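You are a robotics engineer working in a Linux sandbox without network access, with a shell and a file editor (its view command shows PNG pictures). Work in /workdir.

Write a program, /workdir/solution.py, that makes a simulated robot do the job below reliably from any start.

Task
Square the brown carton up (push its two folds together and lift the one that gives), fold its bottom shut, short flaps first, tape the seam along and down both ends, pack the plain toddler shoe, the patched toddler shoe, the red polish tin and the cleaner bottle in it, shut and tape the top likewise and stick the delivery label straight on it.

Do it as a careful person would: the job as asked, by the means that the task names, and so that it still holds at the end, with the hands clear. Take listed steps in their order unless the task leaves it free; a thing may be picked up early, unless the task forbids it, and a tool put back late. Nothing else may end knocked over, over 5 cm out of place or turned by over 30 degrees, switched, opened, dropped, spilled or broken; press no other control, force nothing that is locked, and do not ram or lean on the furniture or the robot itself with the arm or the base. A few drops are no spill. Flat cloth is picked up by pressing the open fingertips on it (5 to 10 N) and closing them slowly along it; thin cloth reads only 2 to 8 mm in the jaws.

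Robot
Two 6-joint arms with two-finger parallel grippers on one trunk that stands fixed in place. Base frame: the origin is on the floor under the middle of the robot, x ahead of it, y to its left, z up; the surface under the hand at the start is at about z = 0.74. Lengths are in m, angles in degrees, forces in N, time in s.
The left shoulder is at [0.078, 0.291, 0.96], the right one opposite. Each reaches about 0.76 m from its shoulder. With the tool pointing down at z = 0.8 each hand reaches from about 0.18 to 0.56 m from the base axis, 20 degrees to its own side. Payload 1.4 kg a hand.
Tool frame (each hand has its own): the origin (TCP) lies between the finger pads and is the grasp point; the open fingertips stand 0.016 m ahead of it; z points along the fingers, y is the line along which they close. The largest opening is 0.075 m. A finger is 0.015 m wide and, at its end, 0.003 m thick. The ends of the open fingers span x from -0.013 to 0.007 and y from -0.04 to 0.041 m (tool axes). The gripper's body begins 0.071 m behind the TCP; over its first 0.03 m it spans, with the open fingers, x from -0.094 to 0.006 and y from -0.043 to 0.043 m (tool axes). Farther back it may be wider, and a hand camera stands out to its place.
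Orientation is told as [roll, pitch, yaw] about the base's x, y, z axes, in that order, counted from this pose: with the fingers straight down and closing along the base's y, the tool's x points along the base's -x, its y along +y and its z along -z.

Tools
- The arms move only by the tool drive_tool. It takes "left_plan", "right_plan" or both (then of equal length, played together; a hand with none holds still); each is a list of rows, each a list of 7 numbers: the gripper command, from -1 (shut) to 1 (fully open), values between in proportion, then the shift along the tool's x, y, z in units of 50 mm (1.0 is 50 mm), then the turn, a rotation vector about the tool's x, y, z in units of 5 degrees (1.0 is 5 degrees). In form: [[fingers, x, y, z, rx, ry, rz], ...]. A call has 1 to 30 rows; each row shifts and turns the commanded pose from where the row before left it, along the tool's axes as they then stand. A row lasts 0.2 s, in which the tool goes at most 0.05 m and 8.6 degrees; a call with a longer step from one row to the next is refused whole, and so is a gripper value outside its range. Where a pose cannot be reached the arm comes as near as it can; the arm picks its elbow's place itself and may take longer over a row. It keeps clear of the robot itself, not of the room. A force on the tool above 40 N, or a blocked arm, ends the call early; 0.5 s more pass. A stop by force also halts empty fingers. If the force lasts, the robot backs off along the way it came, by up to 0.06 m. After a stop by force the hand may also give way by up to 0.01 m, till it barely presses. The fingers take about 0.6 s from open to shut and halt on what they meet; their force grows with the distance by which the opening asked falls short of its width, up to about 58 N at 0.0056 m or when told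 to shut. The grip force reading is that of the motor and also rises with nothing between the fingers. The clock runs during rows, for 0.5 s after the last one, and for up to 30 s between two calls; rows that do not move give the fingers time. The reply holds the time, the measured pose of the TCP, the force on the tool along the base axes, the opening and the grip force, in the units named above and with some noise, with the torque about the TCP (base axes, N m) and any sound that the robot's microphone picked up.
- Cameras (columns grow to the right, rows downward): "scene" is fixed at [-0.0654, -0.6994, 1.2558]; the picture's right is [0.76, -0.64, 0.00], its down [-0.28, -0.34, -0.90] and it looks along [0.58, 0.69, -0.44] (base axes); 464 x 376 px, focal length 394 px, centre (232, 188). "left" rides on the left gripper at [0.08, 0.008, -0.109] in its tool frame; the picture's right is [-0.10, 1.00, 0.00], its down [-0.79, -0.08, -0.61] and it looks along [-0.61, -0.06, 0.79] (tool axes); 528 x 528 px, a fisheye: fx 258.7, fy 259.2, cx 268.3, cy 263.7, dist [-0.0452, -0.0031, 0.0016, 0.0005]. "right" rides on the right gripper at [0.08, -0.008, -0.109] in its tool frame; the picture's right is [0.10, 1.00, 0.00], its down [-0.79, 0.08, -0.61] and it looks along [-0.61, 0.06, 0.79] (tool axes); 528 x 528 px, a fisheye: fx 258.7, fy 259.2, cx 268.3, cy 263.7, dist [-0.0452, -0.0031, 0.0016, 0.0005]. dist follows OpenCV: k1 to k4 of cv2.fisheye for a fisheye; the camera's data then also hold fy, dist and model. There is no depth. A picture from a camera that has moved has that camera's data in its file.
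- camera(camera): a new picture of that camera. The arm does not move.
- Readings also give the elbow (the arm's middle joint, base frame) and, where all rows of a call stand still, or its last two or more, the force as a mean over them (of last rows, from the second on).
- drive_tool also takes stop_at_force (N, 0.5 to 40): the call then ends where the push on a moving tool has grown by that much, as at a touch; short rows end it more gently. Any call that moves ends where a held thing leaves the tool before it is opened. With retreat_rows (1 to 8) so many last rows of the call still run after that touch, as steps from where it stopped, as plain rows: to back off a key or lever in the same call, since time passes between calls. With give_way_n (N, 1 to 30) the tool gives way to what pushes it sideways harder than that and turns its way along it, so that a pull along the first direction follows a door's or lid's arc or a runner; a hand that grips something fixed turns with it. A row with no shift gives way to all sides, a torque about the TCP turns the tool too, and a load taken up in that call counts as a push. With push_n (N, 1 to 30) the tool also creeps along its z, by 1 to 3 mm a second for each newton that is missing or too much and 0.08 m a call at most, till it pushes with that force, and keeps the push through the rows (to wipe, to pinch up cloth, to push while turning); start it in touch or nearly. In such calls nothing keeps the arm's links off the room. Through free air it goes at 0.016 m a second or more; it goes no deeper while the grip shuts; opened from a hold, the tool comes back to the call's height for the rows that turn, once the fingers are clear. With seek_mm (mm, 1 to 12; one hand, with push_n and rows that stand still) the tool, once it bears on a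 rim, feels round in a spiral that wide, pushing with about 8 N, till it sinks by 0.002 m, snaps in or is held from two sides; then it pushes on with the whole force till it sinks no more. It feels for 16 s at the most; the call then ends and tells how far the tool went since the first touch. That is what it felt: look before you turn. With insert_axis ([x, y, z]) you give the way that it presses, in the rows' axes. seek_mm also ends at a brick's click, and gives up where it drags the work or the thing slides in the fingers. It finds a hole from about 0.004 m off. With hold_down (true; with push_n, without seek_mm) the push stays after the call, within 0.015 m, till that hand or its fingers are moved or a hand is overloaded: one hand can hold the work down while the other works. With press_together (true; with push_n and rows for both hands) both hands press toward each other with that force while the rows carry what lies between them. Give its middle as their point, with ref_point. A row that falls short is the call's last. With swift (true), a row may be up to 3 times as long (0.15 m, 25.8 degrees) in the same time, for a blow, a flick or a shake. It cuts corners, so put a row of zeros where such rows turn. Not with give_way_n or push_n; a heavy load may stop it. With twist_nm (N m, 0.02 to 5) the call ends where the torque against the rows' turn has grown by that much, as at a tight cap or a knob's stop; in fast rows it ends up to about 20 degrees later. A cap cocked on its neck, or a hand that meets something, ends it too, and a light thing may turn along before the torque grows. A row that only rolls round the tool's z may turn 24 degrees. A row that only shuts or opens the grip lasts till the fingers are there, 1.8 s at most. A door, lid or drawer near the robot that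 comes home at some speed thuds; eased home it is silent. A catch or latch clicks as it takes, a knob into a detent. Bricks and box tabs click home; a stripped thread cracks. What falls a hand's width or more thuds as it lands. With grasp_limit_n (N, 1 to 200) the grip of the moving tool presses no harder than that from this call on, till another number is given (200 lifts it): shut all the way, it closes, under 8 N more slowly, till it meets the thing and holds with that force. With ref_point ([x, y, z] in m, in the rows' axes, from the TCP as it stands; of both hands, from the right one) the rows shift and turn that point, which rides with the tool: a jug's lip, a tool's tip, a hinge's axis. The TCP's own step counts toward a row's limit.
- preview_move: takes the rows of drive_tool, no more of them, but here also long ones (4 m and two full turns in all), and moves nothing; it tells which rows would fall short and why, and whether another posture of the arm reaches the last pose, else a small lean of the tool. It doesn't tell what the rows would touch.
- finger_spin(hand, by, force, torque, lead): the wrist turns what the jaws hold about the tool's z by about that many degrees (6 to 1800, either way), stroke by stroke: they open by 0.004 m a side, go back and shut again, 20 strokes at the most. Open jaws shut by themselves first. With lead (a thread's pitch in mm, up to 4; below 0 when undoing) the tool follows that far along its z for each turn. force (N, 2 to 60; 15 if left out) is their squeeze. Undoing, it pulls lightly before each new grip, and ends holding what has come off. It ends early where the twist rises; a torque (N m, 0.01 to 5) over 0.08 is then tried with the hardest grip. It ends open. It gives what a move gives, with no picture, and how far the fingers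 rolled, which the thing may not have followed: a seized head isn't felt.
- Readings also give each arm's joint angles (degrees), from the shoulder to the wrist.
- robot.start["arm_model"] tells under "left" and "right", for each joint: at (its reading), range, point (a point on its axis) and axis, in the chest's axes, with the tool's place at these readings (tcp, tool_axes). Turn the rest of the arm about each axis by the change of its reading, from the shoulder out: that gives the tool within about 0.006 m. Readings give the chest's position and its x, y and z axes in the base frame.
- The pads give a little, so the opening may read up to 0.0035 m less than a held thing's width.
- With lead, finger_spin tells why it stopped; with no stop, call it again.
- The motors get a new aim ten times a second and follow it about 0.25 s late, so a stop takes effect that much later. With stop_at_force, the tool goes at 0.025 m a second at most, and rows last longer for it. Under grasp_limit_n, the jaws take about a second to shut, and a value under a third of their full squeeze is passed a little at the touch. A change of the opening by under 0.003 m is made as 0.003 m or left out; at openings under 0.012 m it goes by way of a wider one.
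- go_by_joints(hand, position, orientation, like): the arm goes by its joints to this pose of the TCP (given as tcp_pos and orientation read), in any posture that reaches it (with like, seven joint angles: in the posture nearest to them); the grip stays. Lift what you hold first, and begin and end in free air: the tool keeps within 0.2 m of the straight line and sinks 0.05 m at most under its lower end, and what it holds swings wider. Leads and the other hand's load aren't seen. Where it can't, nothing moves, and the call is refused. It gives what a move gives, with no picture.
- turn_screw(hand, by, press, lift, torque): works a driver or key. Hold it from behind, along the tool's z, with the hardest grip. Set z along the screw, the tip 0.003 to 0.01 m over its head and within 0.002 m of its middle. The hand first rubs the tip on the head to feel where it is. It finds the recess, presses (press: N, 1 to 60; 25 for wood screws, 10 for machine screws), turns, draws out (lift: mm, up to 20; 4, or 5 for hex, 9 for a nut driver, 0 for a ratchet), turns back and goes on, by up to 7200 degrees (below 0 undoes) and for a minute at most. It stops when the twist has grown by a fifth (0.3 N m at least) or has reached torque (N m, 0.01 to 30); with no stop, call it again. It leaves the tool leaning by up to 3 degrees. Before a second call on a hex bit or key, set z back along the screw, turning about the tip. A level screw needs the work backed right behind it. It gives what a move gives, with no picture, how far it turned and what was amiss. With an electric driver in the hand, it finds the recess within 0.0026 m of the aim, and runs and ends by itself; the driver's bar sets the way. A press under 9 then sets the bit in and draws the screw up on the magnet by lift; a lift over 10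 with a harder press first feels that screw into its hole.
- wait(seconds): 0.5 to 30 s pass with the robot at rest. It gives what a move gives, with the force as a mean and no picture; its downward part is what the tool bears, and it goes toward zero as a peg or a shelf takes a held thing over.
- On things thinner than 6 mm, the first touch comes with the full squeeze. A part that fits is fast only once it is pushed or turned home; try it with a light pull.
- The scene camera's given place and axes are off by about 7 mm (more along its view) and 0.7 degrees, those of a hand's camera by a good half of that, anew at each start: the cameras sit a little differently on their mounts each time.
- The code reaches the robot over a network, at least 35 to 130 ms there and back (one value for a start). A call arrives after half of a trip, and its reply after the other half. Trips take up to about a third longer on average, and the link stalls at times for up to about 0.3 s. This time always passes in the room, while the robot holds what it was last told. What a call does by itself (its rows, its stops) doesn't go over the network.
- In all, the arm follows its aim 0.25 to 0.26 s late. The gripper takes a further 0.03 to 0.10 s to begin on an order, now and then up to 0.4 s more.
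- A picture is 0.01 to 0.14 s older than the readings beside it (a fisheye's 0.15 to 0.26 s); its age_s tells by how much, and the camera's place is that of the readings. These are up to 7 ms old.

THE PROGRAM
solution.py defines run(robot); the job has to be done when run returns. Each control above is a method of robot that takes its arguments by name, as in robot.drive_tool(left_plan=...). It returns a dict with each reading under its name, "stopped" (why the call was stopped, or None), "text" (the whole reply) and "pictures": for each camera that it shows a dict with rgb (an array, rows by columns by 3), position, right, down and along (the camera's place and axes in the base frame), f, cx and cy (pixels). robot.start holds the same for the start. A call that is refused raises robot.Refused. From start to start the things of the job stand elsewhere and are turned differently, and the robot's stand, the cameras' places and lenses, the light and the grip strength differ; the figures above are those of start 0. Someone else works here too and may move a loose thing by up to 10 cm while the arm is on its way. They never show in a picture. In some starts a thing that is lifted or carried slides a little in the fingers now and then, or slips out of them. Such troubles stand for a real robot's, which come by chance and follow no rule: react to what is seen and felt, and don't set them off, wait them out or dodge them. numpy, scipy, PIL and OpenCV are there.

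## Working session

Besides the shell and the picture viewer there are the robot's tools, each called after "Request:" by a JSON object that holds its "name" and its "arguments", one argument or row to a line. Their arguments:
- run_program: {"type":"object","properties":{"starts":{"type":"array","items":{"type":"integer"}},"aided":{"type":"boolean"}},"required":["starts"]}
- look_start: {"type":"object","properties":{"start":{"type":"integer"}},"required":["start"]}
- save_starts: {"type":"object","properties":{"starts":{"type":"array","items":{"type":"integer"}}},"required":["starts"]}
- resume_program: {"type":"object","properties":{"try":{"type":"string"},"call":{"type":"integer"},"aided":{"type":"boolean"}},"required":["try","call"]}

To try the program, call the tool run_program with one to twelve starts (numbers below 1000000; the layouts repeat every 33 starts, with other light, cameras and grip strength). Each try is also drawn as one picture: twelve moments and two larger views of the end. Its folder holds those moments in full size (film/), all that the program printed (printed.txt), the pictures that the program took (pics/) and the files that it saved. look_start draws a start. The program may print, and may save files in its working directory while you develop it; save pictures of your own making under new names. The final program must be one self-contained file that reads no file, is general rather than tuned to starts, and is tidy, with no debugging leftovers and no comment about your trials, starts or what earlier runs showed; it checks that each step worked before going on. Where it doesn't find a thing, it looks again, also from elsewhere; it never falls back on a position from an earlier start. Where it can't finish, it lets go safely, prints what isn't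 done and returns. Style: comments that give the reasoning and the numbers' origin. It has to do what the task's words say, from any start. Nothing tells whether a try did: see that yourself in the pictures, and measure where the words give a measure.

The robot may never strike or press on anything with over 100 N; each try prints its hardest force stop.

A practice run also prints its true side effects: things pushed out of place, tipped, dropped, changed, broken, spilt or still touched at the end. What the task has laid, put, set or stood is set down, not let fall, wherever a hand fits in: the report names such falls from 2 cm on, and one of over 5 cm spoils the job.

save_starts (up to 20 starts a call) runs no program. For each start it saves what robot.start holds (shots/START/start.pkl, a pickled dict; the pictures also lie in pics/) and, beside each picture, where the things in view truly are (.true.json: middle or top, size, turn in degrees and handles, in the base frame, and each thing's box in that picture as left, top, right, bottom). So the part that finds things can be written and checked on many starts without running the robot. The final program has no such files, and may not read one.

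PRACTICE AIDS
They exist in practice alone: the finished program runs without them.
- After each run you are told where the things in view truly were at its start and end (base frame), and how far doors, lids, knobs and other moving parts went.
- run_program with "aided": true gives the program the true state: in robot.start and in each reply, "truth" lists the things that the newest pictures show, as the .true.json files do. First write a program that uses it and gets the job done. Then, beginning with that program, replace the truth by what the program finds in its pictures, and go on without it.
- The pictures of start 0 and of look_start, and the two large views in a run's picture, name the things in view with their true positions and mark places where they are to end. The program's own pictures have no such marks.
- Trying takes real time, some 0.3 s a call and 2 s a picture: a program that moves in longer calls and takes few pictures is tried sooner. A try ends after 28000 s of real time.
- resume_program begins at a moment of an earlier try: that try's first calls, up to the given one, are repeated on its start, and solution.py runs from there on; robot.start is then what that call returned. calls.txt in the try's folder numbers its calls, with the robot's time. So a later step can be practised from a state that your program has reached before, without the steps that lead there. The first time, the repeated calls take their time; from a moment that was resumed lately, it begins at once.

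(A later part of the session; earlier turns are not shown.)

```bash
cd /workdir && cat fin/h_goods.py
```

```text
def tipped(place, r, corner=FINGERTIP):
    """The hand's pose with axes r that has a corner of its fingertips at a place."""
    return Pose(place - r @ corner, r)


def leaning(direction, lean):
    """Tool axes: fingers down, their ramp facing a direction, then pointing that way by `lean` degrees."""
    return rot_z(direction) @ rot(vec(0, 1, 0), -lean) @ FINGERS_DOWN


def clear_of(pose, by=0.06):
    """Where the hand comes from, and goes back to."""
    return pose.shifted(by * unit(UP - pose.r[:, 2]))


def easiest(options, merit):
    """The first option of full merit (1), else the best one, after its merit; (0, None) if none has any."""
    found = (0.0, None)
    for option in options:
        found = max(found, (merit(option), option), key=lambda f: f[0])
        if found[0] >= 1:
            break
    return found


def best(options, merit, what):
    most, found = easiest(options, merit)
    if most <= 0:
        raise Trouble(f"no way is found to {what}")
    log("   best", what, found if not isinstance(found, Pose) and len(str(found)) < 60 else "", round(most, 2))
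    return found


# How a thing is held: the hand's pose in the thing's frame, the opening to come with, the least and the most
# that the jaws read on it, and their force.
Grip = collections.namedtuple("Grip", "pose opening widths force")
PAD, PAD_TIP = vec(-0.009, 0, 0), vec(-0.003, 0, 0.011)  # the pads' middle, and their end


def shoe_grip(side, ramp, lean):
    """A shoe's sides taper, and it slips from a grip across them. So one finger goes inside and pinches the collar;
    with the hand tilted by 13 degrees, as the collar is, the shoe stays level."""
    tip = vec(-0.043 if ramp == 0 else -0.037, 0.02 * side, 0.02)
    return Grip(tipped(tip, rot(vec(1, 0, 0), 13 * side) @ leaning(ramp, lean)), 0.029, (0.0012, 0.012), 35)


def round_grip(name, direction, lean):
    """Far off, the hand leans so much that its camera nears the table: then it takes the tin with its tips, the bottle by its cap."""
    if name == "tin":
        height, width, point = (0.02, 0.058, PAD) if lean <= 52 else (0.016, 0.058, PAD_TIP)
    else:
        height, width, point = (0.05 if lean else 0.064, 0.038, PAD) if lean <= 60 else (0.08, 0.024, PAD_TIP)
    return Grip(tipped(height * UP, leaning(direction, lean), point), 0.075, (width - 0.006, width + 0.003), 20)


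def lying_grip(direction, lean):
    """The fallen bottle, round its middle. Jaws that come 35 degrees askew hold it so, and read about 60 mm."""
    pose = tipped(0.02 * UP, leaning(direction, lean), (PAD + PAD_TIP) / 2)
    return Grip(LYING_BOTTLE.lie.inverse() @ pose, 0.075, (0.03, 0.066), 20)


# The gun is carried with the camera behind it. For taping the camera has to be on the nose's side, and the grip
# near the gun's weight, 4.5 N.
GUN_CARRY = Grip(Pose((0, 0, 0.031), leaning(0, 0)), 0.06, (0.015, 0.026), 200)
GUN_WORK = GUN_CARRY._replace(pose=Pose((0.035, 0, 0.029), leaning(180, 0)))
ROLLER, ROLLER_RADIUS = vec(0.229, -0.033, 0.029), 0.008  # as felt against the carton, with the give of the grip


def gun_grip(along, ramp, lean):
    return GUN_CARRY._replace(pose=tipped(vec(along, 0, 0.028), leaning(ramp, lean), PAD))


def all_grips(name):
    """The ways to hold a thing, the steadier ones first."""
    if name == "gun":
        ways = [(0, 20), (0, 35), (0, 48), (180, 0), (180, 15), (180, 28), (0, 0), (0, -15), (180, -20), (180, -35)]
        return [GUN_CARRY, GUN_WORK] + [gun_grip(along, *way) for along in (0, 0.03, -0.035) for way in ways]
    if "shoe" in name:
        return [shoe_grip(side, ramp, lean) for lean in (0, 10, 20, 30) for ramp in (0, 180) for side in (1, -1)]
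    leans = (0, 20, 35, 45, 52, 55) if name == "tin" else (0, 20, 35, 45, 52, 60, 68, 75, -45)
    return [round_grip(name, direction, lean) for lean in leans for direction in range(0, 360, 15 if lean < 50 else 5)]


def grip_ease(scene, hand, name, at, grip):
    pose = at @ grip.pose
    return scene.rig.ease(hand, [pose, clear_of(pose)], grip.opening, name)


def take(scene, hand, name, choose):
    """Grips a thing and lifts it; `choose` gives the grip for the place where it is found. Returns that grip."""
    rig = scene.rig
    at = scene.locate(name, hand)
    for _ in range(5):
        grip = choose(at)
        rig.fingers(**{hand: grip.opening})
        rig.travel(hand, clear_of(at @ grip.pose))
        rig.settle(hand)
        # Someone may have moved it meanwhile: go on only if it is still before the fingers.
        at = scene.locate(name, hand, [scene.look(hand)])
        pose = at @ grip.pose
        if np.linalg.norm(clear_of(pose).p - rig.goal[hand].p) < 0.012 and np.linalg.norm(turn_between(pose.r, rig.goal[hand].r)) < 10:
            break
    else:
        raise Trouble(f"the {name} does not stay in one place")
    rig.move(speed=0.05, rest=1, **{hand: [clear_of(pose), pose]})
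    with contextlib.suppress(Trouble):  # the pinch may lever a shoe against the table for a moment; the grip's width decides
        rig.fingers(rows=7, force=grip.force, **{hand: 0})
    check_grip(rig, hand, name, grip)
    scene.remove(name)
    note_held(scene, hand, name, grip)
    rig.move(speed=0.06, **{hand: pose.shifted(0.045 * UP)})
    check_grip(rig, hand, name, grip)
    return grip


def note_held(scene, hand, name, grip):
    inverse = grip.pose.inverse()
    load = Load(placed(inverse, bulk_balls(THINGS[name], Pose((0, 0, 0)))))
    if name == "gun":
        load = load._replace(weight=4.5, middle=inverse.at((0.11, 0.015, 0.029)), point=inverse.at(ROLLER))
    scene.rig.load[hand], scene.held[hand] = load, (name, grip)


def check_grip(rig, hand, name, grip):
    if not grip.widths[0] < rig.opening(hand) < grip.widths[1]:
        raise Trouble(f"the {name} is not in the {hand} hand as it should be")


def release(scene, hand, opening):
    scene.rig.load[hand], scene.held[hand] = NO_LOAD, None
    scene.rig.fingers(rows=4, **{hand: opening})


def set_down(scene, hand, to):
    rig, (name, grip) = scene.rig, scene.held[hand]
    pose = to @ grip.pose
    rig.travel(hand, pose.shifted(0.04 * UP), speed=0.15)
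    rig.settle(hand)
    check_grip(rig, hand, name, grip)
    rig.move(speed=0.06, **{hand: pose.shifted(0.012 * UP)})
    rig.load[hand] = rig.load[hand]._replace(weight=0.0)  # the table takes it over
    rig.move(speed=0.03, rest=2, **{hand: pose.shifted(0.004 * ("shoe" in name) * UP)})  # a shoe sags in the pinch
    scene.put(name, (*to.p[:2], heading(to.r[:, 0])))
    release(scene, hand, min(grip.opening, 0.022) if "shoe" in name else grip.opening)
    rig.move(speed=0.08, **{hand: clear_of(pose)})


def fits(scene, name, at, room):
    """Whether a thing can stand there: on the table, and with that much room to the other things."""
    balls = bulk_balls(THINGS[name], at)
    feet = balls[-len(balls) // 2:] if name == "gun" else balls  # the gun's handle may overhang
    return (np.all((feet[:, :2] > (scene.edge + 0.025, scene.ends[0] + 0.025)) & (feet[:, :2] < (scene.back, scene.ends[1] - 0.04)))
            and scene.rig.room(balls, "table", name) > room)


def carry_plan(scene, hand, name, at, places, grips=None):
    """The ease with which a hand can take a thing from where it lies to one of these places, the grip and the place."""
    is_round, arrivals = name in ("tin", "bottle") and not grips, {}

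    def arrival(grip):
        options = places
        if is_round:  # it may arrive turned any way
            options = (level(*to.p[:2], heading(to.p - arm_base(hand)) + turn - heading(-grip.pose.r[:, 0]))
                       for to in places for turn in (0, 25, -25, 50, -50, 80, -80))
        return easiest(options, lambda to: grip_ease(scene, hand, name, to, grip))

    def merit(grip):
        ease, kind = grip_ease(scene, hand, name, at, grip), tuple(np.round(grip.pose.r[2], 3)) if is_round else id(grip)
        if ease > 0 and kind not in arrivals:
            arrivals[kind] = arrival(grip)[0]
        return min(ease, arrivals.get(kind, 0))

    ease, grip = easiest(grips or all_grips(name), merit)
    return ease, grip, grip and arrival(grip)[1]


def carry(scene, hand, name, places, grips=None):
    plans = []

    def choose(at):
        plans.append(best([carry_plan(scene, hand, name, at, places, grips)], lambda plan: plan[0], f"carry the {name}"))
        return plans[-1][1]

    take(scene, hand, name, choose)
    set_down(scene, hand, plans[-1][2])


def places_near(at, reach, step, turns):
    """Places round one, the nearest first; 10 degrees of turn count as 1 cm."""
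    steps = np.arange(-reach, reach + 1e-6, step)
    ways = sorted(itertools.product(steps, steps, turns), key=lambda w: math.hypot(w[0], w[1]) + abs(w[2]) / 1000)
    return (level(at.p[0] + x, at.p[1] + y, heading(at.r[:, 0]) + turn) for x, y, turn in ways)


def turn_bottle(scene):
    """The fallen bottle can be stood up only from its cap's side: it is laid within easy reach, as nearly that way
    round as can be. Returns whether a hand could do that."""
    grips = [lying_grip(end + askew, lean) for askew in (0, 20, -20, 35, -35) for lean in (0, 20, 35, 48, 58, -20, -35, -50) for end in (0, 180)]

    def places(hand, turn):
        near = (level(*at.p[:2], heading(at.p - arm_base(hand)) + turn) @ LYING_BOTTLE.lie for at in places_near(scene.spot(*BOTTLE_REST), 0.21, 0.03, (0,)))
        return list(itertools.islice((at for at in near if fits(scene, "bottle", at, 0.04)), 8))

    options = ((hand, places(hand, turn)) for turn in (0, 30, -30, 60, -60, 100, -100, 140, -140, 180) for hand in HANDS)
    ease, option = easiest(options, lambda o: carry_plan(scene, o[0], "bottle", scene.at("bottle"), o[1], grips)[0] / 0.3)
    if ease > 0:
        hand, to = option
        scene.rig.park(OTHER[hand])
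        carry(scene, hand, "bottle", to, grips)
        scene.dropped.add("bottle")  # it may roll
        scene.known("bottle", hand)
    return ease > 0


def bring(scene, name, places):
    """Stands a thing at one of these places, with the hand that can."""
    for turns_left in (3, 2, 1, 0):
        ease, hand = easiest(HANDS, lambda h: carry_plan(scene, h, name, scene.at(name), places)[0] / 0.5)
        if scene.upright(name) or ease > 0.8 or not turns_left or not turn_bottle(scene):
            break
    if hand is None:
        raise Trouble(f"no way is found to reach the {name}")
    scene.rig.park(OTHER[hand])
    carry(scene, hand, name, places)


def lowering(name):
    """How the right hand packs a thing: its grips, its way down in the carton's frame, and the opening that frees it.

    The floor is 228 by 158 mm. The shoes lie along the long walls, the tin at their heels, and the bottle stands
    in the lane between them. The hand is tilted toward the robot so that the wrist's motor clears the far flap.
    """
    def way(r, *steps):
        return [tipped(vec(s, f, z), rot(vec(1, 0, 0), -tilt) @ r) for s, f, z, tilt in steps]

    directions = sorted(range(-180, 180, 15), key=lambda d: abs(d - 20))
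    if name == "plain shoe":
        return [shoe_grip(-1, 0, 0)], way(leaning(0, 0), (-0.025, -0.03, 0.255, 24), (-0.005, -0.045, 0.13, 27),
                                          (-0.005, -0.058, 0.05, 27), (-0.005, -0.0645, 0.039, 27)), 0.016
    if name == "patched shoe":
        return [shoe_grip(-1, 0, 0)], way(leaning(0, 0), (-0.025, -0.005, 0.255, 10), (-0.005, 0.008, 0.13, 7),
                                          (-0.005, 0.02, 0.045, 3), (-0.005, 0.026, 0.03, 2)), 0.02
    if name == "tin":
        return [round_grip(name, d, 35) for d in directions], way(leaning(180, 35), (-0.068, 0, 0.24, 10), (-0.068, -0.002, 0.08, 10),
                                                                  (-0.072, -0.004, 0.03, 10), (-0.078, -0.004, 0.017, 10)), 0.068
    return [round_grip(name, d, 0) for d in directions], way(leaning(180, 0), (0.004, -0.01, 0.275, 14), (0.004, 0, 0.13, 4),
                                                             (0.004, 0, 0.07, 0), (0.004, 0, 0.057, 0)), 0.052


def seen_in_carton(scene, name, at, pictures):
    """Whether the pictures show a thing about there, on the carton's floor. Its shade takes off some colour."""
    def model(x):
        return placed_looks(THINGS[name].looks, level(*x).shifted(0.008 * UP))

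    x, agrees = fit(pictures, model, (*at.p[:2], heading(at.r[:, 0])), (0.008, 0.008, 8), scene.on_table, halvings=2)
    keep("packed " + name, pictures, at, x)  # dev
    log("   seen", name, "q%.2f" % agrees)
    return agrees > THINGS[name].sure / 2


def pack(scene, name):
    """The left hand can't reach into the carton, nor the right one to the goods: the table between them is the relay."""
    rig, (grips, way, opening) = scene.rig, lowering(name)
    lies = scene.at(name)

    def ease(at):
        return max(grip_ease(scene, "right", name, at, grip) for grip in grips[:7])

    if np.all(abs(scene.carton.frame().local(lies.p)[:2]) < (LONG, SHORT)):  # it has slipped from the fingers over the carton
        if seen_in_carton(scene, name, lies, list(itertools.islice(scene.views("right", lies.p, 0.33, 85), 2))):
            return scene.remove(name)
        scene.dropped.add(name)
    if ease(scene.known(name, "right")) < 0.6 or not scene.upright(name):
        turns = (0, -15, 15, -30, 30, 45) if "shoe" in name else (0,)
        relays = (at for at in places_near(scene.spot(*RELAY), 0.06, 0.02, turns) if fits(scene, name, at, 0.02) and ease(at) > 0.8)
        bring(scene, name, list(itertools.islice(relays, 60)))
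    rig.park("left")
    box = scene.locate_carton("right").frame()
    grip = take(scene, "right", name, lambda at: best(grips, lambda g: grip_ease(scene, "right", name, at, g), f"grip the {name}"))
    way = [box @ pose for pose in way]
    rig.travel("right", way[0], speed=0.15)
    rig.settle("right")
    check_grip(rig, "right", name, grip)
    rig.move(speed=0.06, right=way[1:-1])
    with contextlib.suppress(Trouble):  # it may come to rest a little early
        rig.move(speed=0.03, rest=1, right=way[-1])
    release(scene, "right", opening)
    lies = way[-1] @ grip.pose.inverse()
    scene.places[name] = vec(*lies.p[:2], heading(lies.r[:, 0]))
    rig.move(speed=0.08, right=[way[-1].shifted(-0.025 * way[-1].r[:, 2]), way[1], way[0]])
    log("   packed", peek(name, box))
    if not seen_in_carton(scene, name, lies, [scene.look("right")]):
        raise Trouble(f"the {name} is not to be seen in the carton")
```

Request:
{"name": "run_program", "arguments": {
  "starts": [201,202,203,204,205,206,207,208,209,210,211,212],
  "aided": true
}}

```text
start 201: the program ran to its end; ended at 1359 s after 796 calls; force stops 0; side effects: none; picture: runs/137_start201/film.png
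truly, at the start (base frame, m): brown carton middle [0.362, -0.032, 0.742], turned -62.0 degrees; plain toddler shoe middle [0.4, 0.362, 0.761], turned 168.0 degrees; brown carton inside top [0.318, -0.054, 0.828], turned -62.0 degrees; patched toddler shoe middle [0.335, 0.174, 0.761], turned -91.0 degrees; red polish tin middle [0.54, 0.156, 0.752], turned -107.0 degrees; cleaner bottle middle [0.636, 0.057, 0.784], turned 96.0 degrees; delivery label middle [0.498, 0.285, 0.815], turned -96.0 degrees; brown carton left bottom flap middle [0.262, -0.044, 0.749], turned to 0.0 degrees (shut 90.0, open 0.0); brown carton front bottom flap middle [0.275, -0.077, 0.742], turned to 0.0 degrees (shut 90.0, open 0.0); brown carton left wall middle [0.346, 0.0, 0.749], turned to 2.0 degrees (shut 90.0, open 0.0); brown carton left top flap middle [0.43, 0.044, 0.749], turned to 0.0 degrees (shut 90.0, open 0.0); brown carton front top flap middle [0.45, 0.014, 0.742], turned to 0.0 degrees (shut 90.0, open 0.0); brown carton back bottom flap middle [0.353, -0.228, 0.752], turned to 0.0 degrees (shut 90.0, open 0.0); brown carton back wall middle [0.441, -0.182, 0.752], turned to 178.0 degrees (shut 90.0, open 0.0); label feeder middle [0.523, 0.282, 0.777], turned -96.0 degrees; brown carton right bottom flap middle [0.373, -0.257, 0.745], turned to -0.0 degrees (shut 90.0, open 0.0)
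truly, at the end (base frame, m): delivery label middle [0.385, -0.141, 0.855], turned -140.0 degrees; brown carton back top flap middle [0.384, -0.142, 0.853], turned to 90.2 degrees (shut 90.0, open 0.0); brown carton right top flap middle [0.471, -0.176, 0.849], turned to 90.6 degrees (shut 90.0, open 0.0); brown carton back wall middle [0.351, -0.169, 0.797], turned to 87.9 degrees (shut 90.0, open 0.0); label feeder middle [0.523, 0.282, 0.777], turned -96.0 degrees; brown carton front top flap middle [0.455, -0.091, 0.853], turned to 90.2 degrees (shut 90.0, open 0.0); brown carton right wall middle [0.497, -0.21, 0.797], turned to 92.1 degrees (shut 90.0, open 0.0)
truly, parts that move: brown carton left bottom flap turns from 90 (shut) to 0 (open) degrees: 0 at the start, 0 to 159.2 on the way, 89.9 at the end; brown carton front bottom flap turns from 90 (shut) to 0 (open) degrees: 0 at the start, -2.5 to 90.3 on the way, 90 at the end; brown carton left wall turns from 90 (shut) to 0 (open) degrees: 2 at the start, 2 to 135 on the way, 92.1 at the end; brown carton left top flap turns from 90 (shut) to 0 (open) degrees: 0 at the start, 0 to 145 on the way, 90 at the end; brown carton front top flap turns from 90 (shut) to 0 (open) degrees: 0 at the start, -10.2 to 90.3 on the way, 90.2 at the end; brown carton back bottom flap turns from 90 (shut) to 0 (open) degrees: 0 at the start, -10.2 to 90.3 on the way, 90 at the end; brown carton back wall turns from 90 (shut) to 0 (open) degrees: 178 at the start, 45 to 178 on the way, 87.9 at the end; brown carton right bottom flap turns from 90 (shut) to 0 (open) degrees: -0 at the start, -0 to 141.3 on the way, 89.8 at the end
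Trying to pack the bottle: a move was stopped: stopped in row 4 (right hand): the held thing left the tool; the commanded pose is now the measured one

start 202: the program ran to its end; ended at 1358 s after 801 calls; force stops 0; side effects: none; picture: runs/137_start202/film.png
truly, at the start (base frame, m): plain toddler shoe middle [0.284, 0.267, 0.761], turned -91.0 degrees; brown carton inside top [0.377, -0.007, 0.828], turned -112.0 degrees; patched toddler shoe middle [0.301, 0.184, 0.761], turned -95.0 degrees; red polish tin middle [0.274, 0.373, 0.752], turned -22.0 degrees; cleaner bottle middle [0.575, 0.107, 0.784], turned 23.0 degrees; delivery label middle [0.451, 0.276, 0.815], turned -104.0 degrees; label feeder middle [0.477, 0.27, 0.777], turned -104.0 degrees; red tape gun middle [0.465, -0.473, 0.769], turned 19.0 degrees; brown carton right wall middle [0.348, -0.216, 0.745], turned to 2.0 degrees (shut 90.0, open 0.0); brown carton left bottom flap middle [0.348, 0.042, 0.749], turned to 0.0 degrees (shut 90.0, open 0.0); brown carton back wall middle [0.361, -0.183, 0.752], turned to 178.0 degrees (shut 90.0, open 0.0); brown carton right bottom flap middle [0.259, -0.181, 0.745], turned to -0.0 degrees (shut 90.0, open 0.0); brown carton back top flap middle [0.452, -0.22, 0.752], turned to 0.0 degrees (shut 90.0, open 0.0); cone of thread middle [0.375, -0.66, 0.796], turned -90.0 degrees; brown carton back bottom flap middle [0.269, -0.147, 0.752], turned to 0.0 degrees (shut 90.0, open 0.0); brown carton front bottom flap middle [0.331, 0.011, 0.742], turned to 0.0 degrees (shut 90.0, open 0.0)
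truly, at the end (base frame, m): brown carton middle [0.487, -0.056, 0.797], turned -48.0 degrees; delivery label middle [0.386, -0.137, 0.855], turned -138.0 degrees; brown carton back top flap middle [0.385, -0.138, 0.853], turned to 90.2 degrees (shut 90.0, open 0.0); brown carton right top flap middle [0.473, -0.169, 0.848], turned to 92.1 degrees (shut 90.0, open 0.0); label feeder middle [0.477, 0.27, 0.777], turned -104.0 degrees; brown carton back wall middle [0.353, -0.167, 0.797], turned to 87.9 degrees (shut 90.0, open 0.0); brown carton front top flap middle [0.455, -0.085, 0.853], turned to 90.2 degrees (shut 90.0, open 0.0); brown carton right wall middle [0.501, -0.202, 0.797], turned to 92.1 degrees (shut 90.0, open 0.0); red tape gun middle [0.469, -0.472, 0.769], turned 20.0 degrees; brown carton left top flap middle [0.366, -0.053, 0.849], turned to 90.0 degrees (shut 90.0, open 0.0)
truly, parts that move: brown carton right wall turns from 90 (shut) to 0 (open) degrees: 2 at the start, 2 to 135 on the way, 92.1 at the end; brown carton left bottom flap turns from 90 (shut) to 0 (open) degrees: 0 at the start, 0 to 152.8 on the way, 89.8 at the end; brown carton back wall turns from 90 (shut) to 0 (open) degrees: 178 at the start, 45 to 178 on the way, 87.9 at the end; brown carton right bottom flap turns from 90 (shut) to 0 (open) degrees: -0 at the start, -0 to 145.8 on the way, 89.7 at the end; brown carton back top flap turns from 90 (shut) to 0 (open) degrees: 0 at the start, -9.6 to 90.3 on the way, 90.2 at the end; brown carton back bottom flap turns from 90 (shut) to 0 (open) degrees: 0 at the start, -10.2 to 90.3 on the way, 90 at the end; brown carton front bottom flap turns from 90 (shut) to 0 (open) degrees: 0 at the start, -2.3 to 90.3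 on the way, 90 at the end; brown carton left wall turns from 90 (shut) to 0 (open) degrees: 2 at the start, 2 to 135 on the way, 92.1 at the end
Trying to pack the tin: a move was stopped: stopped in row 4 (left hand): the held thing left the tool; the commanded pose is now the measured one

start 203: the program ran to its end; ended at 1081 s after 705 calls; force stops 2, the hardest at 40 N; side effects: none; picture: runs/137_start203/film.png
truly, at the start (base frame, m): brown carton middle [0.316, -0.095, 0.742], turned -75.0 degrees; plain toddler shoe middle [0.241, 0.279, 0.761], turned 169.0 degrees; brown carton inside top [0.268, -0.108, 0.828], turned -75.0 degrees; patched toddler shoe middle [0.339, 0.152, 0.761], turned -87.0 degrees; red polish tin middle [0.491, 0.035, 0.752], turned 109.0 degrees; cleaner bottle middle [0.351, 0.262, 0.784], turned -148.0 degrees; delivery label middle [0.508, 0.217, 0.815], turned -92.0 degrees; brown carton left wall middle [0.307, -0.061, 0.749], turned to 2.0 degrees (shut 90.0, open 0.0); brown carton left bottom flap middle [0.215, -0.086, 0.749], turned to 0.0 degrees (shut 90.0, open 0.0); brown carton front bottom flap middle [0.221, -0.121, 0.742], turned to 0.0 degrees (shut 90.0, open 0.0); brown carton left top flap middle [0.399, -0.036, 0.749], turned to 0.0 degrees (shut 90.0, open 0.0); brown carton front top flap middle [0.412, -0.069, 0.742], turned to 0.0 degrees (shut 90.0, open 0.0); brown carton back wall middle [0.361, -0.259, 0.752], turned to 178.0 degrees (shut 90.0, open 0.0); brown carton back bottom flap middle [0.266, -0.285, 0.752], turned to 0.0 degrees (shut 90.0, open 0.0); label feeder middle [0.534, 0.216, 0.777], turned -92.0 degrees; brown carton back top flap middle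 [0.456, -0.233, 0.752], turned to 0.0 degrees (shut 90.0, open 0.0)
truly, at the end (base frame, m): brown carton middle [0.503, -0.279, 0.797], turned -82.0 degrees; plain toddler shoe middle [0.466, -0.249, 0.768], turned 6.0 degrees; brown carton inside top [0.417, -0.291, 0.748], turned -82.0 degrees; patched toddler shoe middle [0.435, 0.008, 0.756], turned 97.0 degrees; red polish tin middle [0.491, 0.09, 0.752], turned -11.0 degrees; cleaner bottle middle [0.351, 0.262, 0.784], turned -148.0 degrees; delivery label middle [0.508, 0.217, 0.815], turned -92.0 degrees; brown carton back top flap middle [0.331, -0.298, 0.896], turned to 0.9 degrees (shut 90.0, open 0.0); brown carton right top flap middle [0.433, -0.409, 0.892], turned to 0.0 degrees (shut 90.0, open 0.0); brown carton front top flap middle [0.496, -0.28, 0.896], turned to 8.2 degrees (shut 90.0, open 0.0); brown carton left top flap middle [0.399, -0.168, 0.892], turned to -0.0 degrees (shut 90.0, open 0.0); brown carton back wall middle [0.33, -0.298, 0.797], turned to 88.2 degrees (shut 90.0, open 0.0); brown carton right wall middle [0.433, -0.409, 0.797], turned to 91.8 degrees (shut 90.0, open 0.0); brown carton left wall middle [0.399, -0.168, 0.797], turned to 91.8 degrees (shut 90.0, open 0.0); brown carton right bottom flap middle [0.429, -0.366, 0.746], turned to 90.0 degrees (shut 90.0, open 0.0); brown carton back bottom flap middle [0.373, -0.292, 0.742], turned to 90.2 degrees (shut 90.0, open 0.0)
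truly, parts that move: brown carton left wall turns from 90 (shut) to 0 (open) degrees: 2 at the start, 2 to 135 on the way, 91.8 at the end; brown carton left bottom flap turns from 90 (shut) to 0 (open) degrees: 0 at the start, 0 to 155.2 on the way, 90 at the end; brown carton front bottom flap turns from 90 (shut) to 0 (open) degrees: 0 at the start, -2.2 to 90.3 on the way, 90.2 at the end; brown carton left top flap turns from 90 (shut) to 0 (open) degrees: 0 at the start, 0 to 0 on the way, -0 at the end; brown carton front top flap turns from 90 (shut) to 0 (open) degrees: 0 at the start, -9.9 to 9.3 on the way, 8.2 at the end; brown carton back wall turns from 90 (shut) to 0 (open) degrees: 178 at the start, 45 to 178 on the way, 88.2 at the end; brown carton back bottom flap turns from 90 (shut) to 0 (open) degrees: 0 at the start, -9.6 to 90.3 on the way, 90.2 at the end; brown carton back top flap turns from 90 (shut) to 0 (open) degrees: 0 at the start, 0 to 4.8 on the way, 0.9 at the end
Trying to pack the patched shoe: a move was stopped: stopped in row 1 (right hand): the force on the tool passed its limit at 40 N (the readings are from after the stop); the commanded pose is now the measured one
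Trying to pack the patched shoe: a move was stopped: stopped in row 7 (right hand): the held thing left the tool; the commanded pose is now the measured one
Trying to pack the patched shoe: the patched shoe is not to be seen
Trying to pack the patched shoe: the patched shoe is not to be seen
Trying to pack the patched shoe: the patched shoe is not to be seen
Trying to pack the patched shoe: the patched shoe is not to be seen
Not done: pack the patched shoe; pack the tin; pack the bottle; bring the carton between the hands; fold the short top flaps; set it straight again; have the tape gun ready again; fold the long top flaps; tape the top; put the tape gun down; stick the label on; see that the label lies straight

start 204: the program ran to its end; ended at 1337 s after 748 calls; force stops 0; side effects: none; picture: runs/137_start204/film.png
truly, at the start (base frame, m): plain toddler shoe middle [0.451, 0.235, 0.761], turned 72.0 degrees; brown carton inside top [0.457, -0.183, 0.828], turned -72.0 degrees; patched toddler shoe middle [0.362, 0.033, 0.761], turned -75.0 degrees; red polish tin middle [0.523, 0.02, 0.752], turned -91.0 degrees; cleaner bottle middle [0.708, -0.068, 0.784], turned 15.0 degrees; delivery label middle [0.665, 0.073, 0.815], turned -100.0 degrees; brown carton left bottom flap middle [0.403, -0.164, 0.749], turned to 0.0 degrees (shut 90.0, open 0.0); brown carton front bottom flap middle [0.41, -0.198, 0.742], turned to 0.0 degrees (shut 90.0, open 0.0); brown carton left wall middle [0.493, -0.135, 0.749], turned to 2.0 degrees (shut 90.0, open 0.0); brown carton back bottom flap middle [0.461, -0.36, 0.752], turned to 0.0 degrees (shut 90.0, open 0.0); brown carton right bottom flap middle [0.476, -0.392, 0.745], turned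 to -0.0 degrees (shut 90.0, open 0.0); brown carton back wall middle [0.555, -0.33, 0.752], turned to 178.0 degrees (shut 90.0, open 0.0); brown carton left top flap middle [0.584, -0.106, 0.749], turned to 0.0 degrees (shut 90.0, open 0.0); brown carton front top flap middle [0.598, -0.138, 0.742], turned to 0.0 degrees (shut 90.0, open 0.0)
truly, at the end (base frame, m): brown carton middle [0.486, -0.06, 0.797], turned -49.0 degrees; delivery label middle [0.386, -0.137, 0.855], turned -137.0 degrees; brown carton back top flap middle [0.384, -0.141, 0.853], turned to 90.2 degrees (shut 90.0, open 0.0); brown carton right top flap middle [0.472, -0.173, 0.847], turned to 92.2 degrees (shut 90.0, open 0.0); brown carton back wall middle [0.351, -0.169, 0.797], turned to 87.9 degrees (shut 90.0, open 0.0); brown carton right wall middle [0.499, -0.207, 0.797], turned to 92.1 degrees (shut 90.0, open 0.0); brown carton front top flap middle [0.454, -0.088, 0.853], turned to 90.2 degrees (shut 90.0, open 0.0); brown carton left top flap middle [0.366, -0.056, 0.849], turned to 90.0 degrees (shut 90.0, open 0.0)
truly, parts that move: brown carton left bottom flap turns from 90 (shut) to 0 (open) degrees: 0 at the start, 0 to 151.4 on the way, 89.9 at the end; brown carton front bottom flap turns from 90 (shut) to 0 (open) degrees: 0 at the start, -2.4 to 90.3 on the way, 90 at the end; brown carton left wall turns from 90 (shut) to 0 (open) degrees: 2 at the start, 2 to 135 on the way, 92.1 at the end; brown carton back bottom flap turns from 90 (shut) to 0 (open) degrees: 0 at the start, -10.4 to 90.3 on the way, 90 at the end; brown carton right bottom flap turns from 90 (shut) to 0 (open) degrees: -0 at the start, -0 to 149.5 on the way, 89.7 at the end; brown carton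 back wall turns from 90 (shut) to 0 (open) degrees: 178 at the start, 45 to 178 on the way, 87.9 at the end; brown carton left top flap turns from 90 (shut) to 0 (open) degrees: 0 at the start, 0 to 145.4 on the way, 90 at the end; brown carton front top flap turns from 90 (shut) to 0 (open) degrees: 0 at the start, -11.6 to 90.3 on the way, 90.2 at the end

start 205: the program ran to its end; ended at 1304 s after 754 calls; force stops 0; side effects: none; picture: runs/137_start205/film.png
truly, at the start (base frame, m): brown carton middle [0.341, -0.132, 0.742], turned -103.0 degrees; plain toddler shoe middle [0.297, 0.27, 0.761], turned -32.0 degrees; brown carton inside top [0.292, -0.122, 0.828], turned -103.0 degrees; patched toddler shoe middle [0.231, 0.091, 0.761], turned 64.0 degrees; red polish tin middle [0.563, 0.111, 0.752], turned 117.0 degrees; cleaner bottle middle [0.456, 0.102, 0.784], turned -172.0 degrees; delivery label middle [0.43, 0.252, 0.815], turned -107.0 degrees; brown carton left bottom flap middle [0.256, -0.077, 0.749], turned to 0.0 degrees (shut 90.0, open 0.0); brown carton front bottom flap middle [0.244, -0.111, 0.742], turned to 0.0 degrees (shut 90.0, open 0.0); brown carton left wall middle [0.348, -0.098, 0.749], turned to 2.0 degrees (shut 90.0, open 0.0); label feeder middle [0.455, 0.245, 0.777], turned -107.0 degrees; brown carton back bottom flap middle [0.207, -0.276, 0.752], turned to 0.0 degrees (shut 90.0, open 0.0); brown carton left top flap middle [0.441, -0.119, 0.749], turned to 0.0 degrees (shut 90.0, open 0.0); brown carton front top flap middle [0.437, -0.154, 0.742], turned to 0.0 degrees (shut 90.0, open 0.0); brown carton back wall middle [0.304, -0.298, 0.752], turned to 178.0 degrees (shut 90.0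, open 0.0); brown carton right bottom flap middle [0.203, -0.312, 0.745], turned to -0.0 degrees (shut 90.0, open 0.0)
truly, at the end (base frame, m): brown carton middle [0.487, -0.059, 0.797], turned -50.0 degrees; delivery label middle [0.386, -0.139, 0.855], turned -138.0 degrees; brown carton back top flap middle [0.384, -0.139, 0.853], turned to 90.2 degrees (shut 90.0, open 0.0); brown carton right top flap middle [0.471, -0.172, 0.847], turned to 92.9 degrees (shut 90.0, open 0.0); label feeder middle [0.455, 0.245, 0.777], turned -107.0 degrees; brown carton back wall middle [0.351, -0.166, 0.797], turned to 87.9 degrees (shut 90.0, open 0.0); brown carton right wall middle [0.498, -0.206, 0.797], turned to 92.1 degrees (shut 90.0, open 0.0); brown carton front top flap middle [0.454, -0.087, 0.853], turned to 90.2 degrees (shut 90.0, open 0.0); red tape gun middle [0.444, -0.489, 0.769], turned 9.0 degrees; brown carton left top flap middle [0.367, -0.054, 0.849], turned to 90.0 degrees (shut 90.0, open 0.0)
truly, parts that move: brown carton left bottom flap turns from 90 (shut) to 0 (open) degrees: 0 at the start, 0 to 154.3 on the way, 90 at the end; brown carton front bottom flap turns from 90 (shut) to 0 (open) degrees: 0 at the start, -2.1 to 90.3 on the way, 90.1 at the end; brown carton left wall turns from 90 (shut) to 0 (open) degrees: 2 at the start, 2 to 135 on the way, 92.1 at the end; brown carton back bottom flap turns from 90 (shut) to 0 (open) degrees: 0 at the start, -9.9 to 90.4 on the way, 90 at the end; brown carton left top flap turns from 90 (shut) to 0 (open) degrees: 0 at the start, 0 to 145.4 on the way, 90 at the end; brown carton front top flap turns from 90 (shut) to 0 (open) degrees: 0 at the start, -10.8 to 90.3 on the way,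 90.2 at the end; brown carton back wall turns from 90 (shut) to 0 (open) degrees: 178 at the start, 45 to 178 on the way, 87.9 at the end; brown carton right bottom flap turns from 90 (shut) to 0 (open) degrees: -0 at the start, -0 to 145 on the way, 89.8 at the end

start 206: the program ran to its end; ended at 1392 s after 771 calls; force stops 0; side effects: none; picture: runs/137_start206/film.png
truly, at the start (base frame, m): plain toddler shoe middle [0.439, 0.116, 0.761], turned 84.0 degrees; brown carton inside top [0.451, -0.216, 0.828], turned -85.0 degrees; patched toddler shoe middle [0.449, -0.005, 0.761], turned 106.0 degrees; red polish tin middle [0.44, 0.25, 0.752], turned 178.0 degrees; cleaner bottle middle [0.695, -0.108, 0.784], turned 86.0 degrees; delivery label middle [0.642, 0.147, 0.815], turned -90.0 degrees; brown carton left bottom flap middle [0.403, -0.185, 0.749], turned to 0.0 degrees (shut 90.0, open 0.0); brown carton front bottom flap middle [0.402, -0.22, 0.742], turned to 0.0 degrees (shut 90.0, open 0.0); brown carton left wall middle [0.497, -0.176, 0.749], turned to 2.0 degrees (shut 90.0, open 0.0); brown carton back bottom flap middle [0.418, -0.389, 0.752], turned to 0.0 degrees (shut 90.0, open 0.0); brown carton right bottom flap middle [0.425, -0.424, 0.745], turned to -0.0 degrees (shut 90.0, open 0.0); brown carton left top flap middle [0.592, -0.167, 0.749], turned to 0.0 degrees (shut 90.0, open 0.0); brown carton back wall middle [0.516, -0.38, 0.752], turned to 178.0 degrees (shut 90.0, open 0.0); brown carton front top flap middle [0.599, -0.202, 0.742], turned to 0.0 degrees (shut 90.0, open 0.0); brown carton right wall middle [0.52, -0.415, 0.745], turned to 2.0 degrees (shut 90.0, open 0.0)
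truly, at the end (base frame, m): brown carton middle [0.485, -0.06, 0.797], turned -48.0 degrees; delivery label middle [0.385, -0.142, 0.855], turned -137.0 degrees; brown carton back top flap middle [0.384, -0.142, 0.853], turned to 90.2 degrees (shut 90.0, open 0.0); brown carton right top flap middle [0.472, -0.173, 0.848], turned to 91.6 degrees (shut 90.0, open 0.0); brown carton back wall middle [0.352, -0.171, 0.797], turned to 87.9 degrees (shut 90.0, open 0.0); brown carton front top flap middle [0.453, -0.089, 0.853], turned to 90.2 degrees (shut 90.0, open 0.0); brown carton right wall middle [0.5, -0.206, 0.797], turned to 92.1 degrees (shut 90.0, open 0.0); brown carton left top flap middle [0.365, -0.058, 0.849], turned to 90.0 degrees (shut 90.0, open 0.0)
truly, parts that move: brown carton left bottom flap turns from 90 (shut) to 0 (open) degrees: 0 at the start, 0 to 155.5 on the way, 89.9 at the end; brown carton front bottom flap turns from 90 (shut) to 0 (open) degrees: 0 at the start, -2 to 90.3 on the way, 90 at the end; brown carton left wall turns from 90 (shut) to 0 (open) degrees: 2 at the start, 2 to 135 on the way, 92.1 at the end; brown carton back bottom flap turns from 90 (shut) to 0 (open) degrees: 0 at the start, -9.9 to 90.3 on the way, 90 at the end; brown carton right bottom flap turns from 90 (shut) to 0 (open) degrees: -0 at the start, -0 to 145.7 on the way, 89.8 at the end; brown carton left top flap turns from 90 (shut) to 0 (open) degrees: 0 at the start, 0 to 144.2 on the way, 90 at the end; brown carton back wall turns from 90 (shut) to 0 (open) degrees: 178 at the start, 45 to 178 on the way, 87.9 at the end; brown carton front top flap turns from 90 (shut) to 0 (open) degrees: 0 at the start, -11.2 to 90.3 on the way, 90.2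 at the end

start 207: the program ran to its end; ended at 1277 s after 744 calls; force stops 0; side effects: none; picture: runs/137_start207/film.png
truly, at the start (base frame, m): brown carton middle [0.437, -0.041, 0.742], turned -88.0 degrees; plain toddler shoe middle [0.451, 0.336, 0.761], turned -3.0 degrees; brown carton inside top [0.388, -0.042, 0.828], turned -88.0 degrees; patched toddler shoe middle [0.395, 0.17, 0.761], turned -102.0 degrees; red polish tin middle [0.725, 0.22, 0.752], turned 131.0 degrees; cleaner bottle middle [0.557, 0.181, 0.784], turned 89.0 degrees; delivery label middle [0.543, 0.321, 0.815], turned -83.0 degrees; brown carton left bottom flap middle [0.341, -0.008, 0.749], turned to 0.0 degrees (shut 90.0, open 0.0); brown carton front bottom flap middle [0.339, -0.044, 0.742], turned to 0.0 degrees (shut 90.0, open 0.0); brown carton back bottom flap middle [0.343, -0.213, 0.752], turned to 0.0 degrees (shut 90.0, open 0.0); brown carton left wall middle [0.436, -0.006, 0.749], turned to 2.0 degrees (shut 90.0, open 0.0); brown carton right bottom flap middle [0.348, -0.248, 0.745], turned to -0.0 degrees (shut 90.0, open 0.0); brown carton back wall middle [0.442, -0.211, 0.752], turned to 178.0 degrees (shut 90.0, open 0.0); brown carton right wall middle [0.443, -0.246, 0.745], turned to 2.0 degrees (shut 90.0, open 0.0); brown carton left top flap middle [0.531, -0.003, 0.749], turned to 0.0 degrees (shut 90.0, open 0.0); brown carton front top flap middle [0.536, -0.038, 0.742], turned to 0.0 degrees (shut 90.0, open 0.0)
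truly, at the end (base frame, m): brown carton middle [0.5, -0.054, 0.797], turned -48.0 degrees; delivery label middle [0.397, -0.138, 0.855], turned -138.0 degrees; brown carton back top flap middle [0.399, -0.137, 0.853], turned to 90.2 degrees (shut 90.0, open 0.0); brown carton right top flap middle [0.487, -0.167, 0.848], turned to 91.5 degrees (shut 90.0, open 0.0); brown carton back wall middle [0.367, -0.166, 0.797], turned to 87.9 degrees (shut 90.0, open 0.0); brown carton front top flap middle [0.468, -0.083, 0.853], turned to 90.2 degrees (shut 90.0, open 0.0); brown carton right wall middle [0.515, -0.2, 0.797], turned to 92.1 degrees (shut 90.0, open 0.0); label feeder middle [0.569, 0.324, 0.777], turned -83.0 degrees
truly, parts that move: brown carton left bottom flap turns from 90 (shut) to 0 (open) degrees: 0 at the start, 0 to 153.5 on the way, 89.9 at the end; brown carton front bottom flap turns from 90 (shut) to 0 (open) degrees: 0 at the start, -2.3 to 90.3 on the way, 90 at the end; brown carton back bottom flap turns from 90 (shut) to 0 (open) degrees: 0 at the start, -10 to 90.3 on the way, 90 at the end; brown carton left wall turns from 90 (shut) to 0 (open) degrees: 2 at the start, 2 to 135 on the way, 92.1 at the end; brown carton right bottom flap turns from 90 (shut) to 0 (open) degrees: -0 at the start, -0 to 145.6 on the way, 89.8 at the end; brown carton back wall turns from 90 (shut) to 0 (open) degrees: 178 at the start, 45 to 178 on the way, 87.9 at the end; brown carton right wall turns from 90 (shut) to 0 (open) degrees: 2 at the start, 2 to 135 on the way, 92.1 at the end; brown carton left top flap turns from 90 (shut) to 0 (open) degrees: 0 at the start, 0 to 145.1 on the way, 90 at the end

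start 208: the program ran to its end; ended at 1359 s after 770 calls; force stops 0; side effects: none; picture: runs/137_start208/film.png
truly, at the start (base frame, m): brown carton middle [0.383, -0.115, 0.742], turned -93.0 degrees; plain toddler shoe middle [0.375, 0.256, 0.761], turned 65.0 degrees; brown carton inside top [0.334, -0.113, 0.828], turned -93.0 degrees; patched toddler shoe middle [0.353, 0.08, 0.761], turned -116.0 degrees; red polish tin middle [0.59, 0.047, 0.752], turned -175.0 degrees; cleaner bottle middle [0.519, 0.032, 0.784], turned 79.0 degrees; delivery label middle [0.575, 0.168, 0.815], turned -99.0 degrees; brown carton left bottom flap middle [0.29, -0.075, 0.749], turned to 0.0 degrees (shut 90.0, open 0.0); brown carton front bottom flap middle [0.285, -0.11, 0.742], turned to 0.0 degrees (shut 90.0, open 0.0); brown carton left wall middle [0.385, -0.08, 0.749], turned to 2.0 degrees (shut 90.0, open 0.0); brown carton back bottom flap middle [0.275, -0.28, 0.752], turned to 0.0 degrees (shut 90.0, open 0.0); brown carton left top flap middle [0.48, -0.085, 0.749], turned to 0.0 degrees (shut 90.0, open 0.0); brown carton back wall middle [0.374, -0.285, 0.752], turned to 178.0 degrees (shut 90.0, open 0.0); brown carton right bottom flap middle [0.277, -0.315, 0.745], turned to -0.0 degrees (shut 90.0, open 0.0); brown carton front top flap middle [0.482, -0.121, 0.742], turned to 0.0 degrees (shut 90.0, open 0.0); brown carton right wall middle [0.372, -0.32, 0.745], turned to 2.0 degrees (shut 90.0, open 0.0)
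truly, at the end (base frame, m): brown carton middle [0.495, -0.059, 0.797], turned -48.0 degrees; delivery label middle [0.398, -0.141, 0.855], turned -138.0 degrees; brown carton back top flap middle [0.395, -0.142, 0.853], turned to 90.2 degrees (shut 90.0, open 0.0); brown carton right top flap middle [0.483, -0.172, 0.849], turned to 90.8 degrees (shut 90.0, open 0.0); brown carton back wall middle [0.363, -0.171, 0.797], turned to 87.9 degrees (shut 90.0, open 0.0); brown carton front top flap middle [0.463, -0.088, 0.853], turned to 90.2 degrees (shut 90.0, open 0.0); brown carton right wall middle [0.511, -0.205, 0.797], turned to 92.1 degrees (shut 90.0, open 0.0)
truly, parts that move: brown carton left bottom flap turns from 90 (shut) to 0 (open) degrees: 0 at the start, 0 to 142.3 on the way, 89.9 at the end; brown carton front bottom flap turns from 90 (shut) to 0 (open) degrees: 0 at the start, -1.8 to 90.3 on the way, 90 at the end; brown carton left wall turns from 90 (shut) to 0 (open) degrees: 2 at the start, 2 to 135 on the way, 92.1 at the end; brown carton back bottom flap turns from 90 (shut) to 0 (open) degrees: 0 at the start, -10 to 90.3 on the way, 90 at the end; brown carton left top flap turns from 90 (shut) to 0 (open) degrees: 0 at the start, 0 to 145.1 on the way, 90 at the end; brown carton back wall turns from 90 (shut) to 0 (open) degrees: 178 at the start, 45 to 178 on the way, 87.9 at the end; brown carton right bottom flap turns from 90 (shut) to 0 (open) degrees: -0 at the start, -0 to 147.4 on the way, 89.8 at the end; brown carton front top flap turns from 90 (shut) to 0 (open) degrees: 0 at the start, -10.4 to 90.3 on the way, 90.2 at the end

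start 209: the program ran to its end; ended at 1370 s after 774 calls; force stops 0; side effects: none; picture: runs/137_start209/film.png
truly, at the start (base frame, m): plain toddler shoe middle [0.418, 0.232, 0.761], turned -57.0 degrees; brown carton inside top [0.435, -0.189, 0.828], turned -104.0 degrees; patched toddler shoe middle [0.401, 0.076, 0.761], turned -87.0 degrees; red polish tin middle [0.701, 0.036, 0.752], turned 1.0 degrees; cleaner bottle middle [0.57, -0.019, 0.784], turned 56.0 degrees; delivery label middle [0.579, 0.157, 0.815], turned -68.0 degrees; brown carton left bottom flap middle [0.4, -0.145, 0.749], turned to 0.0 degrees (shut 90.0, open 0.0); brown carton front bottom flap middle [0.388, -0.178, 0.742], turned to 0.0 degrees (shut 90.0, open 0.0); brown carton left wall middle [0.492, -0.167, 0.749], turned to 2.0 degrees (shut 90.0, open 0.0); brown carton back bottom flap middle [0.348, -0.343, 0.752], turned to 0.0 degrees (shut 90.0, open 0.0); brown carton right bottom flap middle [0.343, -0.378, 0.745], turned to -0.0 degrees (shut 90.0, open 0.0); brown carton back wall middle [0.444, -0.366, 0.752], turned to 178.0 degrees (shut 90.0, open 0.0); brown carton left top flap middle [0.584, -0.189, 0.749], turned to 0.0 degrees (shut 90.0, open 0.0); brown carton right wall middle [0.436, -0.4, 0.745], turned to 2.0 degrees (shut 90.0, open 0.0); label feeder middle [0.603, 0.166, 0.777], turned -68.0 degrees; brown carton back top flap middle [0.54, -0.389, 0.752], turned to 0.0 degrees (shut 90.0, open 0.0)
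truly, at the end (base frame, m): brown carton middle [0.495, -0.059, 0.797], turned -51.0 degrees; delivery label middle [0.389, -0.136, 0.855], turned -142.0 degrees; brown carton back top flap middle [0.39, -0.137, 0.853], turned to 90.2 degrees (shut 90.0, open 0.0); brown carton right top flap middle [0.477, -0.171, 0.847], turned to 92.5 degrees (shut 90.0, open 0.0); brown carton back wall middle [0.357, -0.164, 0.797], turned to 87.9 degrees (shut 90.0, open 0.0); brown carton right wall middle [0.503, -0.206, 0.797], turned to 92.1 degrees (shut 90.0, open 0.0); brown carton front top flap middle [0.461, -0.086, 0.853], turned to 90.3 degrees (shut 90.0, open 0.0)
truly, parts that move: brown carton left bottom flap turns from 90 (shut) to 0 (open) degrees: 0 at the start, 0 to 154.9 on the way, 90 at the end; brown carton front bottom flap turns from 90 (shut) to 0 (open) degrees: 0 at the start, -1.9 to 90.3 on the way, 90 at the end; brown carton left wall turns from 90 (shut) to 0 (open) degrees: 2 at the start, 2 to 135 on the way, 92.1 at the end; brown carton back bottom flap turns from 90 (shut) to 0 (open) degrees: 0 at the start, -9.8 to 90.4 on the way, 90 at the end; brown carton right bottom flap turns from 90 (shut) to 0 (open) degrees: -0 at the start, -0 to 145.1 on the way, 89.8 at the end; brown carton back wall turns from 90 (shut) to 0 (open) degrees: 178 at the start, 45 to 178 on the way, 87.9 at the end; brown carton left top flap turns from 90 (shut) to 0 (open) degrees: 0 at the start, 0 to 144.5 on the way, 90 at the end; brown carton right wall turns from 90 (shut) to 0 (open) degrees: 2 at the start, 2 to 135 on the way, 92.1 at the end

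start 210: the program ran to its end; ended at 1333 s after 759 calls; force stops 0; side effects: none; picture: runs/137_start210/film.png
truly, at the start (base frame, m): plain toddler shoe middle [0.249, 0.17, 0.761], turned 179.0 degrees; brown carton inside top [0.314, -0.171, 0.828], turned -96.0 degrees; patched toddler shoe middle [0.303, 0.008, 0.761], turned 94.0 degrees; red polish tin middle [0.496, -0.017, 0.752], turned 92.0 degrees; cleaner bottle middle [0.345, 0.098, 0.784], turned 117.0 degrees; delivery label middle [0.482, 0.123, 0.815], turned -68.0 degrees; brown carton left bottom flap middle [0.273, -0.131, 0.749], turned to 0.0 degrees (shut 90.0, open 0.0); brown carton front bottom flap middle [0.265, -0.165, 0.742], turned to 0.0 degrees (shut 90.0, open 0.0); brown carton left wall middle [0.367, -0.141, 0.749], turned to 2.0 degrees (shut 90.0, open 0.0); brown carton back bottom flap middle [0.246, -0.334, 0.752], turned to 0.0 degrees (shut 90.0, open 0.0); brown carton back wall middle [0.345, -0.345, 0.752], turned to 178.0 degrees (shut 90.0, open 0.0); brown carton left top flap middle [0.461, -0.151, 0.749], turned to 0.0 degrees (shut 90.0, open 0.0); brown carton front top flap middle [0.461, -0.187, 0.742], turned to 0.0 degrees (shut 90.0, open 0.0); brown carton right bottom flap middle [0.246, -0.369, 0.745], turned to -0.0 degrees (shut 90.0, open 0.0); brown carton right wall middle [0.341, -0.38, 0.745], turned to 2.0 degrees (shut 90.0, open 0.0); label feeder middle [0.506, 0.133, 0.777], turned -68.0 degrees
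truly, at the end (base frame, m): brown carton middle [0.499, -0.048, 0.797], turned -49.0 degrees; delivery label middle [0.395, -0.127, 0.855], turned -139.0 degrees; brown carton back top flap middle [0.397, -0.13, 0.853], turned to 90.2 degrees (shut 90.0, open 0.0); brown carton right top flap middle [0.486, -0.161, 0.847], turned to 92.9 degrees (shut 90.0, open 0.0); brown carton back wall middle [0.365, -0.158, 0.797], turned to 87.9 degrees (shut 90.0, open 0.0); brown carton right wall middle [0.513, -0.195, 0.797], turned to 92.1 degrees (shut 90.0, open 0.0); brown carton front top flap middle [0.467, -0.077, 0.853], turned to 90.2 degrees (shut 90.0, open 0.0)
truly, parts that move: brown carton left bottom flap turns from 90 (shut) to 0 (open) degrees: 0 at the start, -0.1 to 152.9 on the way, 89.9 at the end; brown carton front bottom flap turns from 90 (shut) to 0 (open) degrees: 0 at the start, -2 to 90.3 on the way, 90.2 at the end; brown carton left wall turns from 90 (shut) to 0 (open) degrees: 2 at the start, 2 to 135 on the way, 92.1 at the end; brown carton back bottom flap turns from 90 (shut) to 0 (open) degrees: 0 at the start, -10.1 to 90.3 on the way, 90 at the end; brown carton back wall turns from 90 (shut) to 0 (open) degrees: 178 at the start, 45 to 178 on the way, 87.9 at the end; brown carton left top flap turns from 90 (shut) to 0 (open) degrees: 0 at the start, 0 to 145.3 on the way, 90 at the end; brown carton front top flap turns from 90 (shut) to 0 (open) degrees: 0 at the start, -10.8 to 90.3 on the way, 90.2 at the end; brown carton right bottom flap turns from 90 (shut) to 0 (open) degrees: -0 at the start, -0 to 149 on the way, 89.7 at the end

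start 211: the program ran to its end; ended at 1377 s after 792 calls; force stops 0; side effects: none; picture: runs/137_start211/film.png
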